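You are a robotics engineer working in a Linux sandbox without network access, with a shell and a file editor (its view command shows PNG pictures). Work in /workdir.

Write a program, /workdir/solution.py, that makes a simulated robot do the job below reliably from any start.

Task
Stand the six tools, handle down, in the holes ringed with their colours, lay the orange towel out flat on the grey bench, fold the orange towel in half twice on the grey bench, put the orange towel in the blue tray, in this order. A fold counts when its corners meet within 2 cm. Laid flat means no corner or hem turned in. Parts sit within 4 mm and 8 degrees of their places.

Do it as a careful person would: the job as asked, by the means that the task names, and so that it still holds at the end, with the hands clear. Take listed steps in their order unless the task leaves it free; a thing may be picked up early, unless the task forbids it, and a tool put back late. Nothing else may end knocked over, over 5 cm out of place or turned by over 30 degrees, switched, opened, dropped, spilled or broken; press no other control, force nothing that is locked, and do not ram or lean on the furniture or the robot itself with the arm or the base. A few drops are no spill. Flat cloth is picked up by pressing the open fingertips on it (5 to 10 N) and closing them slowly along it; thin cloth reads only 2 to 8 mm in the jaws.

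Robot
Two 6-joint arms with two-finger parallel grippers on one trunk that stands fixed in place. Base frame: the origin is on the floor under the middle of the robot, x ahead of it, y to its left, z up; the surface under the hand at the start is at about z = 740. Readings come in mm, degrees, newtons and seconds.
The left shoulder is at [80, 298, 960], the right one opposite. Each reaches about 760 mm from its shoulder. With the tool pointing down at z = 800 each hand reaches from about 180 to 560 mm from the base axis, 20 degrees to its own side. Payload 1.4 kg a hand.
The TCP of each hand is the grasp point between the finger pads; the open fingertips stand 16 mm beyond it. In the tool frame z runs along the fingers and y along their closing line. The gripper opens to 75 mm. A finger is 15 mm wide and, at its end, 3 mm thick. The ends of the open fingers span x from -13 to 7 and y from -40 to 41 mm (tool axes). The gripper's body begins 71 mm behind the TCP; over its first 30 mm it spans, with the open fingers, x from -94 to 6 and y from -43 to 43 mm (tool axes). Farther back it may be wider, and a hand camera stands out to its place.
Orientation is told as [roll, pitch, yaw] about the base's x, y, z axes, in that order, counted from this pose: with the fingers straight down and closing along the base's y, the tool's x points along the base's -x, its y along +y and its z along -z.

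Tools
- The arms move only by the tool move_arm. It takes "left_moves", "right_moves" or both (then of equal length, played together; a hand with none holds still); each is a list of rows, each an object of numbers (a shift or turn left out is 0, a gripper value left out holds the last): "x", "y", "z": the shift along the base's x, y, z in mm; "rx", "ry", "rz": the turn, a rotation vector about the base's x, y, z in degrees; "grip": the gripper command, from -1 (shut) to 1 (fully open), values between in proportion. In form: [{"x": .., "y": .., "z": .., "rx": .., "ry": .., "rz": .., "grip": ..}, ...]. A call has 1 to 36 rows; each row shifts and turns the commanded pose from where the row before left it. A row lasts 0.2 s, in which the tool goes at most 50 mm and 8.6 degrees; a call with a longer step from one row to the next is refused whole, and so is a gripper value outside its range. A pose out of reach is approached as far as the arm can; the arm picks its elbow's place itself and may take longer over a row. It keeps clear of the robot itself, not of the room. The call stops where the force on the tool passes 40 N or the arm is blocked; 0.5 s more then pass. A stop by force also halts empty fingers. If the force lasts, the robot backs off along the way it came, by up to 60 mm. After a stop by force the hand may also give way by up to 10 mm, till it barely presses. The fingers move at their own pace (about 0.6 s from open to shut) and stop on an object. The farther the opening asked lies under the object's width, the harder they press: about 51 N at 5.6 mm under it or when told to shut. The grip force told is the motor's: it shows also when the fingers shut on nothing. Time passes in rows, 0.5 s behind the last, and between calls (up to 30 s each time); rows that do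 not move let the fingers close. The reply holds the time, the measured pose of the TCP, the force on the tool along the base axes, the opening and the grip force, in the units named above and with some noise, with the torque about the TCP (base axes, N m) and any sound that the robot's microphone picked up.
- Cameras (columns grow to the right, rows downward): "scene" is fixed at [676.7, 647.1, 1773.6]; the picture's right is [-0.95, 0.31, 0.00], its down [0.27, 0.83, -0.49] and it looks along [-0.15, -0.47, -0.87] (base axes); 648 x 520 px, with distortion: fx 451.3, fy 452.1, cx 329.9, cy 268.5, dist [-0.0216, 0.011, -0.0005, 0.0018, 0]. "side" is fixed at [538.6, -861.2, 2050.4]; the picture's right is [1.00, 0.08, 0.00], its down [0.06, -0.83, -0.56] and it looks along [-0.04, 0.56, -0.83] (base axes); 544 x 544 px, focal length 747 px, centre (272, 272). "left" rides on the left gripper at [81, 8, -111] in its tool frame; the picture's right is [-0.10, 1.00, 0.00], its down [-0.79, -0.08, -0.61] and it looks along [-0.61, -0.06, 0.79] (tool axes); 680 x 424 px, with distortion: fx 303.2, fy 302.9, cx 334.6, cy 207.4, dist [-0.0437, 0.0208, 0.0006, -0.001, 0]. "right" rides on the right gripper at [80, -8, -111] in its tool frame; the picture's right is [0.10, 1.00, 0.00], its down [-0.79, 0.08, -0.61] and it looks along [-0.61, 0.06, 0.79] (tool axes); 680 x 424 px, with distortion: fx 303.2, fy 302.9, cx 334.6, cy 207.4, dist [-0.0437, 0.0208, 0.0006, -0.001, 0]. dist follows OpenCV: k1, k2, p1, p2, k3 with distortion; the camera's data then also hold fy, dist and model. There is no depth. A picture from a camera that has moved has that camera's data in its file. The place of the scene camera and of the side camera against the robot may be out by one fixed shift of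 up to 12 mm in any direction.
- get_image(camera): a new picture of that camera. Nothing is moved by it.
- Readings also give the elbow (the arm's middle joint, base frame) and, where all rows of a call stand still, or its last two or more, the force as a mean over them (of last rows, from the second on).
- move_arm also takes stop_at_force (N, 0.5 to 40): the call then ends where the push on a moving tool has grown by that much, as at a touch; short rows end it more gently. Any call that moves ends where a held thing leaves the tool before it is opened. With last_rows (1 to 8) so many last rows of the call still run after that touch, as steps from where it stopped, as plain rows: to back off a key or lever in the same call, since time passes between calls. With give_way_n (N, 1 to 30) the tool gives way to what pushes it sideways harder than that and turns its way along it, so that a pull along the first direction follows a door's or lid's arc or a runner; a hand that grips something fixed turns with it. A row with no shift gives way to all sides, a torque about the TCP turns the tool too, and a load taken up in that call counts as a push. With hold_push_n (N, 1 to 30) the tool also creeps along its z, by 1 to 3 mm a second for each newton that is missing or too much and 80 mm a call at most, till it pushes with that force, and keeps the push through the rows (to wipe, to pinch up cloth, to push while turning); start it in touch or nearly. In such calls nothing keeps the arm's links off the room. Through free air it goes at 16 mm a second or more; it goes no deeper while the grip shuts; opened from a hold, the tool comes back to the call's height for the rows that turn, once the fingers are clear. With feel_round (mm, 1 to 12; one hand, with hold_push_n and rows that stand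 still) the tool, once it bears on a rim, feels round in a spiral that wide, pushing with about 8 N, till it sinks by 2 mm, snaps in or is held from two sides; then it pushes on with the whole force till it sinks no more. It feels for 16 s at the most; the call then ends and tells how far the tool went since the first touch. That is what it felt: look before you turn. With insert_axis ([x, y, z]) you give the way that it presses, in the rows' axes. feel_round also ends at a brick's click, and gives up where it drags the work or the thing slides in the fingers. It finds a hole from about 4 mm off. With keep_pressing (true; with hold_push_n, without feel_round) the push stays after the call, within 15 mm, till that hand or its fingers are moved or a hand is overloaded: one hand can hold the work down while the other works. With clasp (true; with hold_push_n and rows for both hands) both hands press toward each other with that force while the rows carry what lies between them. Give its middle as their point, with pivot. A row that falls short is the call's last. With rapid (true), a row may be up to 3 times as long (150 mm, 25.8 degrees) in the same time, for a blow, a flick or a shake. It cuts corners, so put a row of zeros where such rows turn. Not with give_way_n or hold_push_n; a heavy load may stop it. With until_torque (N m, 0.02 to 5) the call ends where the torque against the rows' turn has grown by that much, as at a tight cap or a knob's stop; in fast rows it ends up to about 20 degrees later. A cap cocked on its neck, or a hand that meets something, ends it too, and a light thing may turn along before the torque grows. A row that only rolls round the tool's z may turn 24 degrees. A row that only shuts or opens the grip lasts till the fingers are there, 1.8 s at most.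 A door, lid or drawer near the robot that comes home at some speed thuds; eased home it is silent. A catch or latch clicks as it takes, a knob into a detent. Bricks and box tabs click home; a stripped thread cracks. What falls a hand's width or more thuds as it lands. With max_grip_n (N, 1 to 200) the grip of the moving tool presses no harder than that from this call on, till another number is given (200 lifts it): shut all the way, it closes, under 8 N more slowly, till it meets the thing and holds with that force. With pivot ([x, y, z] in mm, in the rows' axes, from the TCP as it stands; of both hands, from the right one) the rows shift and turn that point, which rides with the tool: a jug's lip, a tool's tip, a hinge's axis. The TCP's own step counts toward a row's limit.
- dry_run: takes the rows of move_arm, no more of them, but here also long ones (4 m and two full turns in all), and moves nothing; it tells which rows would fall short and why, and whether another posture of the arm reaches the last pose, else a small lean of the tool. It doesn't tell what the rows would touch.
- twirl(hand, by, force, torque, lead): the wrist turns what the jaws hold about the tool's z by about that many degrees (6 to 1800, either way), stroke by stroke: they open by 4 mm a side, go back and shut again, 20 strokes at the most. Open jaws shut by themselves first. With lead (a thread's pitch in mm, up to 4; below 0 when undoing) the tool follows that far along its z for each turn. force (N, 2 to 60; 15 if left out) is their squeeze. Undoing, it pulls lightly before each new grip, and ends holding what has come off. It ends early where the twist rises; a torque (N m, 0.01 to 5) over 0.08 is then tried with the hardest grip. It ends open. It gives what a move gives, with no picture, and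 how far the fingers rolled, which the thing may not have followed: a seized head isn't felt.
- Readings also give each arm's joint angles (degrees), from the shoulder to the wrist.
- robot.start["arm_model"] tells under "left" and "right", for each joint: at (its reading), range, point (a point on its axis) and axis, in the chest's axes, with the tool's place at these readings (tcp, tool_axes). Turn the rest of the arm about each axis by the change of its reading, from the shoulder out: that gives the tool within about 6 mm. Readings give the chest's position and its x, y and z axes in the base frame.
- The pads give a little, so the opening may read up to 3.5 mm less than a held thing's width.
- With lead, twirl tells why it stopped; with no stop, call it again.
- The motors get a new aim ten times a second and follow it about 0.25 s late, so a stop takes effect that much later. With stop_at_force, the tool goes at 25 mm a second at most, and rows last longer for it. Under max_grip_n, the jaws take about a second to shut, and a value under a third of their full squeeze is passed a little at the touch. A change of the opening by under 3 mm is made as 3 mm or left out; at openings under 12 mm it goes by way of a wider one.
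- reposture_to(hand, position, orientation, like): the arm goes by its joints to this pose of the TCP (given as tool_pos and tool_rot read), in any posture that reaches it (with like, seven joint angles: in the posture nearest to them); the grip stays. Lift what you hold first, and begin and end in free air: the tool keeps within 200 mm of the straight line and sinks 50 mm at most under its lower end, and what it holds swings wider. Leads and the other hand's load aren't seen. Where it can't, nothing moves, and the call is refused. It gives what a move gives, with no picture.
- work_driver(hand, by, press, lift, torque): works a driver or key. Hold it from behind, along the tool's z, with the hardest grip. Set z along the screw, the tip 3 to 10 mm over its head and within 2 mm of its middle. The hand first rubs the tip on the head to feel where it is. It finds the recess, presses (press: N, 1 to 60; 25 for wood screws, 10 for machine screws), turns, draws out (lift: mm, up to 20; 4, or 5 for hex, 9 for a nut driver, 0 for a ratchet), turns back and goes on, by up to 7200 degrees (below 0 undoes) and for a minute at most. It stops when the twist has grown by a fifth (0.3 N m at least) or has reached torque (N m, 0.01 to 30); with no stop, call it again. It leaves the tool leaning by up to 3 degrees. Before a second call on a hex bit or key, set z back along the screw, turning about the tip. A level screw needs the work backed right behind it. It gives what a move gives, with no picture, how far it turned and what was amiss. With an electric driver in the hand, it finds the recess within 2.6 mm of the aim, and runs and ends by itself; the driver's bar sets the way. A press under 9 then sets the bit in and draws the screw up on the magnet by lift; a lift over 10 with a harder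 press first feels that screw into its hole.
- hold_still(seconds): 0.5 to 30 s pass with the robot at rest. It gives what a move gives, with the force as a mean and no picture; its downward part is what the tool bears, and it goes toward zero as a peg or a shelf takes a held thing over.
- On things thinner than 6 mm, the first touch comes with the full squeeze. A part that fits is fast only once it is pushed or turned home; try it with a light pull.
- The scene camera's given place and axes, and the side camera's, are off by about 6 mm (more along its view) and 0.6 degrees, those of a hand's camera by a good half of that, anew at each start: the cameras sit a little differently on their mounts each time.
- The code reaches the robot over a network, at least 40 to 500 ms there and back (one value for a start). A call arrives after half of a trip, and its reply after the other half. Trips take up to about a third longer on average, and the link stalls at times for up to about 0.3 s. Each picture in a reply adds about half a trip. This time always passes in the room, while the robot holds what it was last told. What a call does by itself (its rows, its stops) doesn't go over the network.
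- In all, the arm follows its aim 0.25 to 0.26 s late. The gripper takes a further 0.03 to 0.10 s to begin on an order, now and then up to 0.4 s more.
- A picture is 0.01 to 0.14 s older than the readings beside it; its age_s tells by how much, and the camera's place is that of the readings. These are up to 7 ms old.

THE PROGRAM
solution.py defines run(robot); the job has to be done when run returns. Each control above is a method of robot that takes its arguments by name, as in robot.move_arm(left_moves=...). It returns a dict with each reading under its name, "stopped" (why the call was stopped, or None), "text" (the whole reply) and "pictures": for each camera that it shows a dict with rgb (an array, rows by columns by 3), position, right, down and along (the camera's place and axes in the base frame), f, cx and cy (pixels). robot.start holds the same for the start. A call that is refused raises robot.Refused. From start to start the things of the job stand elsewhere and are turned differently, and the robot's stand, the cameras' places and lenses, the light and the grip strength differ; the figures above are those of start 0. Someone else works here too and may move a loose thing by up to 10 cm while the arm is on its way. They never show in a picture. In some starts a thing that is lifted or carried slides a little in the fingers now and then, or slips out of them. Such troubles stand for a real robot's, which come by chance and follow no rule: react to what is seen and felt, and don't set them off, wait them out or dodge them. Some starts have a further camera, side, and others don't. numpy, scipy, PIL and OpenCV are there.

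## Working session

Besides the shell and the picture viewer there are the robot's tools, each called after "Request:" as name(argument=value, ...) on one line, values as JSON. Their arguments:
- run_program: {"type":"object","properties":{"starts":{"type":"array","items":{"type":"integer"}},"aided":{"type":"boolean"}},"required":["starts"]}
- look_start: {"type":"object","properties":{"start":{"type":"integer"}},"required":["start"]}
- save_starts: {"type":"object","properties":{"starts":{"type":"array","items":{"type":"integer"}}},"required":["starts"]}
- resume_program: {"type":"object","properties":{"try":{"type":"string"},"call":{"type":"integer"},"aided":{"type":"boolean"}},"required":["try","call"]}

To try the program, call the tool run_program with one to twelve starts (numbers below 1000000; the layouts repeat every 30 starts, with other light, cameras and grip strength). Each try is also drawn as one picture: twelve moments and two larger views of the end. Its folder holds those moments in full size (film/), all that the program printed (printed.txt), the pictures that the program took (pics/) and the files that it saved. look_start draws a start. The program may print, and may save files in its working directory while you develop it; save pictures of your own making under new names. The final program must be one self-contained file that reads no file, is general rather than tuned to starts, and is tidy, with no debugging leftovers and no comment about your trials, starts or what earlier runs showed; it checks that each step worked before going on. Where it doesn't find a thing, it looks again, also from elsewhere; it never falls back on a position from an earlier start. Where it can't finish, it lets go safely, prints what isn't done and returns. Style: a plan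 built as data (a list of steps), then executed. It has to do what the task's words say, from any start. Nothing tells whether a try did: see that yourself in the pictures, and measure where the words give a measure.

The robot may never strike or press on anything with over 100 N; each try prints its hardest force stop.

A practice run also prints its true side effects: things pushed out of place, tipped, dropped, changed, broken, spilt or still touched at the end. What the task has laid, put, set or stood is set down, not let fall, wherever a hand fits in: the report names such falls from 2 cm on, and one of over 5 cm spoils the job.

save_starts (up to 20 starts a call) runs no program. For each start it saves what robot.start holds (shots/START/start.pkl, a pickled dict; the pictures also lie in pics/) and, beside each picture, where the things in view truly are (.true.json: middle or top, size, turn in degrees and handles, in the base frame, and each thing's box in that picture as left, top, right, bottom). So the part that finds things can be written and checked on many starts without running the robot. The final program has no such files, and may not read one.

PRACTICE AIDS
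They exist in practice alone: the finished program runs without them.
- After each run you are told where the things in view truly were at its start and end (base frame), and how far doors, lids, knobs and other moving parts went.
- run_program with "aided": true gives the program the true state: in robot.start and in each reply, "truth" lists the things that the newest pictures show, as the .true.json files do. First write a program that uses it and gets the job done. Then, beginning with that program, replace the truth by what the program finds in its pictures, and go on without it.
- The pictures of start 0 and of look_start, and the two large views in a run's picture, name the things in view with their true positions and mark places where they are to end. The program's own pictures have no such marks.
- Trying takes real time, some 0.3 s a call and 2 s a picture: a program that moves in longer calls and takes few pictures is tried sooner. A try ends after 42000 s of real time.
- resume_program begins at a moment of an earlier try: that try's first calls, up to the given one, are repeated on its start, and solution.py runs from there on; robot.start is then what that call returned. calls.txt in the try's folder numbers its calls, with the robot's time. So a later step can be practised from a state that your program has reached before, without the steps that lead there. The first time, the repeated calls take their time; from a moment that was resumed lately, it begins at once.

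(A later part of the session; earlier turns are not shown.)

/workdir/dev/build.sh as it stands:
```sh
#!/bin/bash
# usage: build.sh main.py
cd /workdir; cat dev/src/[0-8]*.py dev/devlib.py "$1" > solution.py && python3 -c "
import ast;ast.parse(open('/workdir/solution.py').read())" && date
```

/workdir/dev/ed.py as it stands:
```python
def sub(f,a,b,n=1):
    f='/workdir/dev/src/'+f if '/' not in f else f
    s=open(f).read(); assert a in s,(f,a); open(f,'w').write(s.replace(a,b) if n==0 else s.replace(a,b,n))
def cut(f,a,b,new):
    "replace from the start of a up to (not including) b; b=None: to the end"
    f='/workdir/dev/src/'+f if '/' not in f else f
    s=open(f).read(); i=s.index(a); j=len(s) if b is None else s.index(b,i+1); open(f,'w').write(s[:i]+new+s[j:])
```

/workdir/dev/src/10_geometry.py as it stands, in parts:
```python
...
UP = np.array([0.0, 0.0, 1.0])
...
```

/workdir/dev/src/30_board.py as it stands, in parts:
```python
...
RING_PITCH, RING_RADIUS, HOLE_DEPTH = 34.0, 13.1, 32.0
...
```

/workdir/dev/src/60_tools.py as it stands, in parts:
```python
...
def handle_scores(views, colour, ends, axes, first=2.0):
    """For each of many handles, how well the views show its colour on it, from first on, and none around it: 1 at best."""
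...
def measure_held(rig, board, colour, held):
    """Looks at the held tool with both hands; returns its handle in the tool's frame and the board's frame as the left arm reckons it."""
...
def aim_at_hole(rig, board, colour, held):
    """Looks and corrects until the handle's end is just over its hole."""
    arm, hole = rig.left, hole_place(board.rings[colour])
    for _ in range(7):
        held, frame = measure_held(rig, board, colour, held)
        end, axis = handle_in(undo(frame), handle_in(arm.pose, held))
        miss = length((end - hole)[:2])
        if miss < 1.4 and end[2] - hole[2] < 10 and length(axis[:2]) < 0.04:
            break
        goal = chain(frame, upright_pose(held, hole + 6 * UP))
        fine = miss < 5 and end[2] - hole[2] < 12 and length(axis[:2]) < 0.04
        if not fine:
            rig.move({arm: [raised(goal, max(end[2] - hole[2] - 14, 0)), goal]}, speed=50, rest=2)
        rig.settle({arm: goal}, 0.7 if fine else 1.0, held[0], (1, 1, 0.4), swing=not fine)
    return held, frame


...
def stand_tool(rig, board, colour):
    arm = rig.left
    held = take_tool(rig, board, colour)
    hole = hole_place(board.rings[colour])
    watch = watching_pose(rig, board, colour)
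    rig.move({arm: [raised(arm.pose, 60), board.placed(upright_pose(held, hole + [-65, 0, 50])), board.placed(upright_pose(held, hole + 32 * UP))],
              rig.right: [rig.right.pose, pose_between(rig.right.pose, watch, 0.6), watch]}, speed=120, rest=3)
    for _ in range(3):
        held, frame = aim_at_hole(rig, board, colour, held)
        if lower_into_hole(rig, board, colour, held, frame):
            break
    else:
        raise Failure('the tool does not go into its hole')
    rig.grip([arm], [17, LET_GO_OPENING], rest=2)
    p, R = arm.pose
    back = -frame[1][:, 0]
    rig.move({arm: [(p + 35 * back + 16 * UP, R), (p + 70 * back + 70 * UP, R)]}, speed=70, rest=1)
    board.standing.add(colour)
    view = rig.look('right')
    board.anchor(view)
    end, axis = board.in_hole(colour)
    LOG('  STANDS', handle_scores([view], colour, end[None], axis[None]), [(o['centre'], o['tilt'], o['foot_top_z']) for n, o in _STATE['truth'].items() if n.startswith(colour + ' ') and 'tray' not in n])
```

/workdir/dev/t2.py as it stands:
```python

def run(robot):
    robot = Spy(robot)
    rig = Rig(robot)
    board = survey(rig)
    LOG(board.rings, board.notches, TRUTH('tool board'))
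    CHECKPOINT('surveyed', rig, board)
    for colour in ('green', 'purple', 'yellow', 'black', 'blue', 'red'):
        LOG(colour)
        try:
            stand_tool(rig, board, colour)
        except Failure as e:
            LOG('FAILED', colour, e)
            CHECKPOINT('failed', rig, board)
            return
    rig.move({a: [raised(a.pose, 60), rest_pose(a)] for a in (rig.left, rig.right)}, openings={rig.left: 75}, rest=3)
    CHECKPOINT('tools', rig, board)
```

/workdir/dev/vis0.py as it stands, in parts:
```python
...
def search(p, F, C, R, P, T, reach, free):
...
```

```bash
cd /workdir && python3 - <<'E'
import sys; sys.path.insert(0,'/workdir/dev')
from ed import *
sub('60_tools.py','hole + 32 * UP','hole + 25 * UP')
sub('60_tools.py','''        held, frame = measure_held(rig, board, colour, held)
''','''        held, seen_frame = measure_held(rig, board, colour, held)
        frame = seen_frame or board.pose
''')
sub('60_tools.py','if miss < 1.4 and end','if seen_frame and miss < 1.4 and end')
sub('60_tools.py',"handle_scores([view], colour, end[None], axis[None]), [(o['centre'], o['tilt'], o['foot_top_z'])","handle_scores([view], colour, end[None], axis[None], HOLE_DEPTH + 4), [(o['tilt'], o['foot_top_z'][0])")
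E
dev/build.sh dev/t2.py
```

```text
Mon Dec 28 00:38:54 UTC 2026
```

Request:
run_program(starts=[5,6,7,9], aided=true)

```text
start 5: the program ran to its end; ended at 404 s after 255 calls; force stops 0; side effects: none; picture: runs/009_start5/film.png
truly, at the start (base frame, mm): tool stand middle [501.0, 239.0, 772.0], turned -93.0 degrees; red mop brush middle [216.0, 254.0, 770.0], turned -3.0 degrees; blue ball stylus middle [259.0, 254.0, 770.0], turned -3.0 degrees; yellow sponge stick middle [302.0, 251.0, 770.0], turned -3.0 degrees; green rubber shaper middle [345.0, 253.0, 770.0], turned -3.0 degrees; purple liner brush middle [388.0, 247.0, 770.0], turned -3.0 degrees; black hole punch middle [431.0, 245.0, 770.0], turned -3.0 degrees; orange towel middle [457.0, 22.0, 763.0], its own corners [[386.0, 70.0, 743.0], [453.0, -39.0, 745.0], [579.0, -75.0, 747.0], [462.0, 134.0, 806.0]], 28% lying open; grey bench top [480.0, 15.0, 740.0], turned -90.0 degrees; blue tray top [373.0, -318.0, 744.0], turned -95.0 degrees; tool board middle [365.0, 245.0, 754.0], turned -93.0 degrees; blue tray middle [373.0, -318.0, 755.0], turned -95.0 degrees
truly, at the end (base frame, mm): tool stand middle [502.0, 239.0, 772.0], turned -92.0 degrees; red mop brush middle [502.0, 223.0, 838.0], turned 13.0 degrees; blue ball stylus middle [505.0, 324.0, 836.0], turned 13.0 degrees; yellow sponge stick middle [500.0, 189.0, 837.0], turned 13.0 degrees; green rubber shaper middle [503.0, 290.0, 833.0], turned 13.0 degrees; purple liner brush middle [502.0, 256.0, 837.0], turned 13.0 degrees; black hole punch middle [499.0, 154.0, 837.0], turned 11.0 degrees; orange towel middle [457.0, 22.0, 763.0], its own corners [[386.0, 70.0, 743.0], [453.0, -39.0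, 745.0], [579.0, -75.0, 747.0], [463.0, 133.0, 806.0]], 28% lying open; grey bench top [480.0, 15.0, 740.0], turned -90.0 degrees; blue tray top [373.0, -318.0, 744.0], turned -95.0 degrees; blue tray middle [373.0, -318.0, 755.0], turned -95.0 degrees; tool board middle [365.0, 245.0, 754.0], turned -93.0 degrees

start 6: the program ran to its end; ended at 321 s after 205 calls; force stops 0; side effects: none; picture: runs/009_start6/film.png
truly, at the start (base frame, mm): tool stand middle [601.0, 297.0, 772.0], turned -96.0 degrees; red mop brush middle [318.0, 330.0, 770.0], turned -6.0 degrees; blue ball stylus middle [361.0, 327.0, 770.0], turned -6.0 degrees; yellow sponge stick middle [403.0, 322.0, 770.0], turned -6.0 degrees; green rubber shaper middle [447.0, 320.0, 770.0], turned -6.0 degrees; purple liner brush middle [489.0, 312.0, 770.0], turned -6.0 degrees; black hole punch middle [532.0, 307.0, 770.0], turned -6.0 degrees; orange towel middle [459.0, 23.0, 762.0], its own corners [[385.0, 69.0, 743.0], [453.0, -39.0, 745.0], [578.0, -75.0, 747.0], [444.0, 84.0, 764.0]], 30% lying open; grey bench top [480.0, 15.0, 740.0], turned -90.0 degrees; blue tray top [511.0, -317.0, 744.0], turned -91.0 degrees; tool board middle [466.0, 312.0, 754.0], turned -96.0 degrees
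truly, at the end (base frame, mm): tool stand middle [601.0, 297.0, 772.0], turned -96.0 degrees; red mop brush middle [598.0, 280.0, 838.0], turned 9.0 degrees; blue ball stylus middle [610.0, 381.0, 836.0], turned 9.0 degrees; yellow sponge stick middle [595.0, 247.0, 837.0], turned 9.0 degrees; green rubber shaper middle [606.0, 348.0, 833.0], turned 9.0 degrees; purple liner brush middle [602.0, 314.0, 837.0], turned 9.0 degrees; black hole punch middle [591.0, 213.0, 837.0], turned 9.0 degrees; orange towel middle [459.0, 23.0, 762.0], its own corners [[385.0, 69.0, 743.0], [453.0, -39.0, 745.0], [578.0, -75.0, 747.0], [444.0, 84.0, 764.0]], 30% lying open; grey bench top [480.0, 15.0, 740.0], turned -90.0 degrees; blue tray top [511.0, -317.0, 744.0], turned -91.0 degrees; tool board middle [466.0, 312.0, 754.0], turned -96.0 degrees; blue tray middle [511.0, -317.0, 755.0], turned -91.0 degrees

start 7: the program ran to its end; ended at 442 s after 295 calls; force stops 0; side effects: none; picture: runs/009_start7/film.png
truly, at the start (base frame, mm): tool stand middle [581.0, 291.0, 772.0], turned -82.0 degrees; red mop brush middle [298.0, 252.0, 770.0], turned 8.0 degrees; blue ball stylus middle [340.0, 260.0, 770.0], turned 8.0 degrees; yellow sponge stick middle [383.0, 266.0, 770.0], turned 8.0 degrees; green rubber shaper middle [425.0, 275.0, 770.0], turned 8.0 degrees; purple liner brush middle [468.0, 278.0, 770.0], turned 8.0 degrees; black hole punch middle [511.0, 283.0, 770.0], turned 8.0 degrees; orange towel middle [459.0, -27.0, 762.0], its own corners [[385.0, 19.0, 743.0], [453.0, -89.0, 745.0], [578.0, -125.0, 747.0], [444.0, 34.0, 764.0]], 30% lying open; grey bench top [480.0, -35.0, 740.0], turned -90.0 degrees; blue tray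 top [352.0, -332.0, 744.0], turned -99.0 degrees; tool board middle [446.0, 272.0, 754.0], turned -82.0 degrees; blue tray middle [352.0, -332.0, 755.0], turned -99.0 degrees
truly, at the end (base frame, mm): tool stand middle [587.0, 290.0, 772.0], turned -82.0 degrees; red mop brush middle [589.0, 274.0, 838.0], turned 23.0 degrees; blue ball stylus middle [576.0, 374.0, 836.0], turned 23.0 degrees; yellow sponge stick middle [594.0, 239.0, 837.0], turned 22.0 degrees; green rubber shaper middle [580.0, 340.0, 833.0], turned 23.0 degrees; purple liner brush middle [586.0, 306.0, 837.0], turned 22.0 degrees; black hole punch middle [599.0, 205.0, 837.0], turned 21.0 degrees; orange towel middle [459.0, -27.0, 762.0], its own corners [[385.0, 19.0, 743.0], [453.0, -89.0, 745.0], [578.0, -125.0, 747.0], [444.0, 34.0, 764.0]], 30% lying open; grey bench top [480.0, -35.0, 740.0], turned -90.0 degrees; blue tray top [352.0, -332.0, 744.0], turned -99.0 degrees; blue tray middle [352.0, -332.0, 755.0], turned -99.0 degrees; tool board middle [446.0, 272.0, 754.0], turned -82.0 degrees

start 9: the program ran to its end; ended at 115 s after 60 calls; force stops 0; side effects: ct purple is still touched; picture: runs/009_start9/film.png
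truly, at the start (base frame, mm): tool stand middle [630.0, 307.0, 772.0], turned -70.0 degrees; red mop brush middle [361.0, 211.0, 770.0], turned 20.0 degrees; blue ball stylus middle [401.0, 228.0, 770.0], turned 20.0 degrees; yellow sponge stick middle [442.0, 241.0, 770.0], turned 20.0 degrees; green rubber shaper middle [481.0, 260.0, 770.0], turned 20.0 degrees; purple liner brush middle [522.0, 271.0, 770.0], turned 20.0 degrees; black hole punch middle [563.0, 285.0, 770.0], turned 20.0 degrees; orange towel middle [509.0, -27.0, 762.0], its own corners [[435.0, 19.0, 743.0], [503.0, -89.0, 745.0], [628.0, -125.0, 747.0], [494.0, 34.0, 764.0]], 30% lying open; grey bench top [530.0, -35.0, 740.0], turned -90.0 degrees; blue tray top [441.0, -336.0, 744.0], turned -79.0 degrees; tool board middle [502.0, 260.0, 754.0], turned -70.0 degrees; blue tray middle [441.0, -336.0, 755.0], turned -79.0 degrees
truly, at the end (base frame, mm): tool stand middle [630.0, 307.0, 772.0], turned -70.0 degrees; red mop brush middle [361.0, 211.0, 770.0], turned 20.0 degrees; blue ball stylus middle [401.0, 227.0, 770.0], turned 20.0 degrees; yellow sponge stick middle [441.0, 241.0, 770.0], turned 20.0 degrees; green rubber shaper middle [611.0, 355.0, 833.0], turned 35.0 degrees; purple liner brush middle [626.0, 318.0, 893.0], turned 27.0 degrees; black hole punch middle [563.0, 285.0, 770.0], turned 20.0 degrees; orange towel middle [509.0, -27.0, 762.0], its own corners [[435.0, 19.0, 743.0], [503.0, -89.0, 745.0], [628.0, -125.0, 747.0], [494.0, 34.0, 764.0]], 30% lying open; grey bench top [530.0, -35.0, 740.0], turned -90.0 degrees; blue tray top [441.0, -336.0, 744.0], turned -79.0 degrees; tool board middle [502.0, 260.0, 754.0], turned -70.0 degrees; long ware board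 middle [605.0, -35.0, 498.0], turned -90.0 degrees; blue tray middle [441.0, -336.0, 755.0], turned -79.0 degrees
```

```bash
cd /workdir; echo == 9; tail -8 runs/009_start9/log.txt | cut -c1-200; echo == 7; grep -E "measured|STANDS|down|^ *[0-9.]+ #[0-9]+ [a-z]+$|REPLY" runs/009_start7/log.txt | cut -c1-175 | head -60; grep -h STANDS runs/009_start[56]/log.txt | cut -c12- | tr '\n' ' '
```

```text
== 9
  98.1 #51    anchor left 199 0.86 [-0.6 -0.2  0.1] [ 0.1 -0.2  0.1]
  98.1 #51   lying [22.4 80.2 30. ] [  0.  -57.3  -0.1] 1.0 0.91
 103.7 #55   settled 1.21 [ 1.1  0.2 -0.5]
 105.8 #56   held [49.6  0.7 24.5] [-53.1  -0.1 -21.4] 11.8 [-0.6  0.1  1.9]
 114.6 #60    anchor right 74 0.32 [-4.6  4.8 -0.8] [-1.4  0.   0.2]
 114.6 #60    anchor left 72 0.83 [ 1.7 -1.6  0.5] [-0.5 -0.2  0.2]
 114.6 #60 FAILED purple the stand is not where it was
 114.6 #60 checkpoint failed
== 7
  46.9 #25 green
  77.8 #35   measured 0.62 0.83 [49.5 -0.1 25.2] [-52.9   0.2 -22. ] over hole [ 1.2 -5.2 22.3] [-1.   0.8 57.3] [ 1.   0.6 -0.3 -0.7  1.  -0.6] False
  86.6 #43   measured 0.59 0.82 [49.4 -0.1 25.5] [-52.8   0.2 -22.3] over hole [-0.7 -0.6  2.8] [-0.   0.1 57.3] [ 0.8  1.  -1.   0.3 -0.1  1. ] False
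  89.3 #44   down 8 [-1.4 -0.4 -7.5] [1.  0.6 1.7]
  90.7 #45   down 17 [ -1.   -0.9 -16.9] [-2.6 -0.   2. ]
  92.4 #46   down 30.0 [ -0.4  -0.9 -29.1] [-2.3 -0.   2. ]
  96.5 #49   STANDS [0.9] [(0, 760.0)]
  96.5 #49 purple
 121.6 #61   measured 0.58 0.82 [49.3 -0.2 24.7] [-53.    0.3 -21.9] over hole [-0.2 -3.7 22.4] [-0.6  0.4 57.3] [ 1.   0.4 -0.7 -0.5  1.  -0.6] False
 126.6 #66   measured 0.56 0.79 [49.3 -0.2 24.7] [-52.9   0.3 -22. ] over hole [1.2 0.8 2.2] [-0.3 -0.3 57.3] [ 1.   1.  -1.  -0.6 -1.   1. ] False
 134.0 #73   measured 0.59 0.82 [49.3 -0.2 24.6] [-52.9   0.3 -21.9] over hole [ 0.7 -1.   6.5] [-0.2 -0.  57.3] [ 0.6  1.  -1.   0.9  0.3  0.9] False
 136.7 #74   down 8 [  0.2  -0.9 -10.3] [0.6 0.5 1.6]
 138.2 #75   down 17 [ -0.5  -0.6 -18.3] [-2.7  0.3  2. ]
 139.8 #76   down 31.0 [  0.7  -1.5 -31.1] [-2.8  0.1  2. ]
 144.2 #79   STANDS [0.9] [(1, 760.0)]
 144.2 #79 yellow
 168.8 #91   measured 0.59 0.92 [49.4 -0.4 23.7] [-52.8   0.5 -22.2] over hole [-1.3 -2.7 23.5] [-0.5  0.7 57.3] [ 1.   0.4 -0.5 -0.7  1.  -0.6] False
 176.4 #98   measured 0.59 0.82 [49.5 -0.3 23.3] [-52.9   0.4 -22.1] over hole [0.6 1.5 4.5] [-0.  -0.5 57.3] [ 0.9  1.  -1.   1.   1.   0.8] False
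 181.4 #103   measured 0.6 0.84 [49.4 -0.4 23.5] [-52.8   0.4 -22.2] over hole [ 0.2 -0.9  4. ] [ 0.2  0.  57.3] [ 0.8  0.5 -1.   0.3 -0.3 -0.4] False
 184.4 #104   down 8 [-1.1 -0.3 -8.2] [0.4 0.4 1.8]
 185.9 #105   down 17 [ -1.7  -0.3 -17.3] [-2.9  0.7  1.6]
 187.6 #106   down 31.0 [ -1.1  -0.6 -31.6] [-3.   0.3  1.6]
 191.7 #109   STANDS [0.9] [(1, 760.0)]
 191.7 #109 black
 216.5 #121   measured 0.7 0.82 [61.2 -0.5 35.9] [-52.6   0.4 -22.8] over hole [ 2.5 -1.9 20.8] [-1.3  0.4 57.3] [-1.   0.4 -0.3 -0.7 -1.  -0.9] True
 220.3 #125   measured 0.66 0.71 [69.  -0.4 36.3] [-52.9   0.3 -22. ] over hole [-1.5 -3.6 -2.2] [ 0.6  0.  57.3] [-0.8  1.  -1.  -0.2 -0.6 -0.4] False
 227.9 #132   measured 0.65 0.78 [61.2 -0.5 35.7] [-52.5   0.4 -23. ] over hole [ 1.9  2.8 11.1] [-1.  -1.2 57.3] [-0.9  1.  -1.   1.  -0.8  0.8] True
 235.3 #139   measured 0.69 0.7 [69.  -0.4 36.3] [-52.9   0.3 -22.1] over hole [ 0.6 -1.5 -2.9] [-0.1 -0.5 57.3] [-0.7  1.  -1.  -1.  -0.3 -0.2] False
 242.9 #146   measured 0.65 0.74 [61.6 -0.4 33.6] [-52.9   0.4 -21.9] over hole [-0.3  0.2 10.9] [-0.1 -1.  57.3] [-0.7  0.5 -0.6 -0.2 -0.1  1. ] False
 246.4 #150   measured 0.68 0.74 [61.6 -0.4 33.1] [-53.    0.3 -21.7] over hole [ 1.1 -0.7  7.4] [-0.2 -0.9 57.3] [-0.6  1.  -0.2 -0.9 -0.   0.6] False
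 249.2 #151   down 8 [ 1.2 -0.3 -3.4] [-2.7  0.1  4.9]
 250.9 #152   down 17 [ 8.1 -2.6 -3.3] [-8.3  1.9  6.3]
 252.5 #155   measured 0.72 0.71 [64.6 -0.1 31.5] [-53.2   0.3 -21.4] over hole [-6.2  1.1 -1.3] [ 0.7 -1.3 57.3] [-0.   0.5 -1.   1.   1.   0.5] False
 256.4 #159   measured 0.67 0.76 [61.9 -0.2 31.7] [-53.2   0.3 -21.3] over hole [ 2.1 -0.5  7.1] [ 0.3 -0.2 57.3] [ 1.   0.5 -1.   0.7  0.4 -0.4] False
 260.0 #163   measured 0.68 0.71 [70.8 -0.3 35.5] [-53.1   0.2 -21.5] over hole [ 1.5  0.1 -3.3] [ 0.3 -0.3 57.3] [ 0.5  0.4 -0.4  0.8  1.  -0.4] False
 263.7 #167   measured 0.58 0.56 [62.4 -0.1 29. ] [-53.1   0.4 -21.5] over hole [-0.  -1.  16.2] [ 0.   0.1 57.3] [ 0.2  0.4 -0.2 -0.6  1.  -0.3] True
 268.8 #172   measured 0.71 0.7 [68.1 -0.7 34.9] [-53.1   0.7 -21.6] over hole [ 2.3  1.4 -3.1] [-0.2  0.2 57.3] [ 1.   1.  -0.6  0.9  1.   1. ] False
 275.0 #178   measured 0.65 0.74 [62.  -0.4 31.9] [-53.3   0.4 -21.1] over hole [ 0.1 -0.6 11.8] [ 0.3  0.1 57.3] [ 0.1  0.7 -0.7 -0.7 -0.1 -0. ] False
 277.3 #181   measured 0.68 0.74 [62.  -0.3 31.9] [-53.2   0.3 -21.2] over hole [ 1.1 -0.6  8.3] [ 0.2  0.1 57.3] [-0.   1.  -0.4 -1.  -0.5 -0. ] False
 280.2 #182   down 8 [ 1.1  0.  -4. ] [-2.2 -0.2  3.9]
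 281.9 #183   down 17 [ 7.1 -2.1 -4.2] [-7.5  1.8  5.8]
 283.3 #186   measured 0.75 0.73 [65.7 -0.5 33.8] [-53.2   0.4 -21.3] over hole [-1.9  2.  -1.8] [ 0.9 -0.3 57.3] [ 0.   0.2 -1.   1.   0.4 -0.5] False
 285.6 #189   measured 0.64 0.74 [62.2 -0.2 31. ] [-53.3   0.3 -20.9] over hole [-0.6 -0.7  9.7] [ 0.4  0.5 57.3] [ 0.3  0.3 -1.   1.  -0.4 -0.7] False
 288.5 #190   down 8 [-1.   0.3 -9.3] [0.4 0.1 2.3]
 290.0 #191   down 17 [ -0.1  -0.3 -18.2] [-2.8  0.2  1.2]
 291.6 #192   down 31.0 [  0.4  -0.7 -31. ] [-3.2  0.8  1.9]
 296.0 #195   STANDS [0.9] [(0, 760.0)]
 296.0 #195 blue
 320.5 #207   measured 0.5 0.7 [49.5 -0.4 23. ] [-53.2   0.4 -21.2] over hole [-3.3 -1.4 25.9] [ 0.2  0.7 57.3] [ 0.9  0.7 -0.4 -1.   0.8 -0.8] False
 330.0 #215   measured 0.54 0.74 [49.3 -0.3 23.8] [-53.    0.3 -21.8] over hole [2.5 0.5 6.7] [-1.3 -0.  57.3] [-0.8  1.  -1.   1.   0.4 -0.2] False
 337.4 #222   measured 0.55 0.74 [49.  -0.3 24.3] [-52.5   0.1 -23. ] over hole [ 1.3 -1.4  4.3] [-1.4 -0.  57.3] [-0.5  0.9 -1.   1.  -0.7 -0.2] False
 345.1 #229   measured 0.56 0.74 [49.2 -0.2 23.7] [-53.    0.2 -21.9] over hole [0.4 0.3 3.3] [ 0.8 -0.2 57.3] [-0.4  0.2 -1.   1.   1.  -0.4] False
 347.9 #230   down 8 [ 1.1  0.1 -3.4] [-3.2 -0.4  5.5]
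 349.5 #231   down 17 [  3.9   0.  -12.8] [-3.7 -0.3  3. ]
 351.4 #232   down 31.0 [  4.   -0.3 -26.6] [-3.  -0.6  1.8]
 355.6 #235   STANDS [0.8] [(1, 760.0)]
 355.6 #235 red
 380.0 #247   measured 0.57 0.87 [51.1 -0.1 22.1] [-53.4   0.2 -20.8] over hole [-10.5  -1.1  23.6] [ 0.4  0.2 57.3] [ 1.   1.  -1.  -0.5  1.  -0.6] False
 387.8 #254   measured 0.62 0.8 [51.1 -0.1 22.4] [-53.8  -0.1 -19.6] over hole [1.3 0.4 4.1] [ 0.9  0.  57.3] [ 0.7  1.  -1.  -0.1  1.   0.9] False
 390.7 #255   down 8 [ 1.2  0.5 -2.9] [-3.1  0.3  5.2]
  STANDS [1.] [(1, 760.0)]   STANDS [1.] [(1, 760.0)]    STANDS [0.8] [(0, 760.0)]    STANDS [1.] [(0, 760.0)]    STANDS [1.] [(1, 760.0)]    STANDS [1.] [(0, 760.0)]   STANDS [0.9] [(1, 760.0)]   STANDS [0.9] [(1, 760.0)]    STANDS [0.9] [(1, 760.0)]    STANDS [0.9] [(1, 760.0)]    STANDS [0.9] [(0, 760.0)]    STANDS [1.] [(1, 760.0)] 
```

```bash
cd /workdir && python3 - <<'E'
import re,glob
rows=[]
for f in sorted(glob.glob('runs/00[89]_start*/log.txt')):
    m=None
    for l in open(f):
        if re.search(r'#\d+ [a-z]+$',l): c=l.split()[-1]
        if 'measured' in l: m=re.search(r'over hole \[(.*?)\]',l).group(1).split()
        if 'down 8' in l and float(m[2])>-1:
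            d=re.search(r'\[(.*?)\]',l).group(1).split()
            rows.append((float(m[0]),float(m[1]),float(m[2]),float(d[0]),float(d[2]),f[5:8]+f[14:15],c))
for r in sorted(rows): print(*r,'STALL' if r[4]>-5.5 else '')
E
```

```text
-1.3 -1.5 17.0 1.4 -4.6 0095 black STALL
-1.2 0.6 6.8 -0.9 -7.4 0095 yellow 
-1.0 -0.7 5.3 -1.2 -12.5 0082 yellow 
-1.0 0.6 4.5 0.1 -8.2 0081 green 
-0.9 -0.6 5.8 -1.1 -6.4 0096 blue 
-0.8 -0.1 6.5 -0.8 -7.4 0095 green 
-0.7 -0.6 2.8 -1.4 -7.5 0097 green 
-0.6 -0.7 9.7 -1.0 -9.3 0097 black 
-0.6 0.1 6.4 -0.6 -8.9 0095 purple 
-0.6 1.0 8.3 -1.4 -9.6 0095 red 
-0.4 0.3 7.6 -0.9 -8.8 0082 green 
-0.4 0.6 8.6 -0.8 -6.1 0096 black 
-0.4 0.8 6.8 -0.8 -8.8 0095 blue 
-0.3 -0.1 6.2 0.4 -7.3 0081 purple 
-0.2 0.1 7.0 -0.8 -11.6 0082 purple 
-0.1 -0.4 8.5 -0.1 -7.2 0096 red 
-0.1 -0.0 7.2 -0.5 -7.9 0096 green 
0.1 0.9 4.0 -1.4 -10.8 0084 green 
0.2 -0.9 4.0 -1.1 -8.2 0097 yellow 
0.2 -0.1 7.3 -0.3 -6.8 0096 yellow 
0.4 0.3 3.3 1.1 -3.4 0097 blue STALL
0.5 -0.0 7.0 -0.2 -7.6 0096 purple 
0.6 0.3 5.4 -0.9 -9.6 0097 red 
0.7 -1.0 6.5 0.2 -10.3 0097 purple 
1.1 -0.7 7.4 1.2 -3.4 0097 black STALL
1.1 -0.6 8.3 1.1 -4.0 0097 black STALL
1.3 0.4 4.1 1.2 -2.9 0097 red STALL
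```

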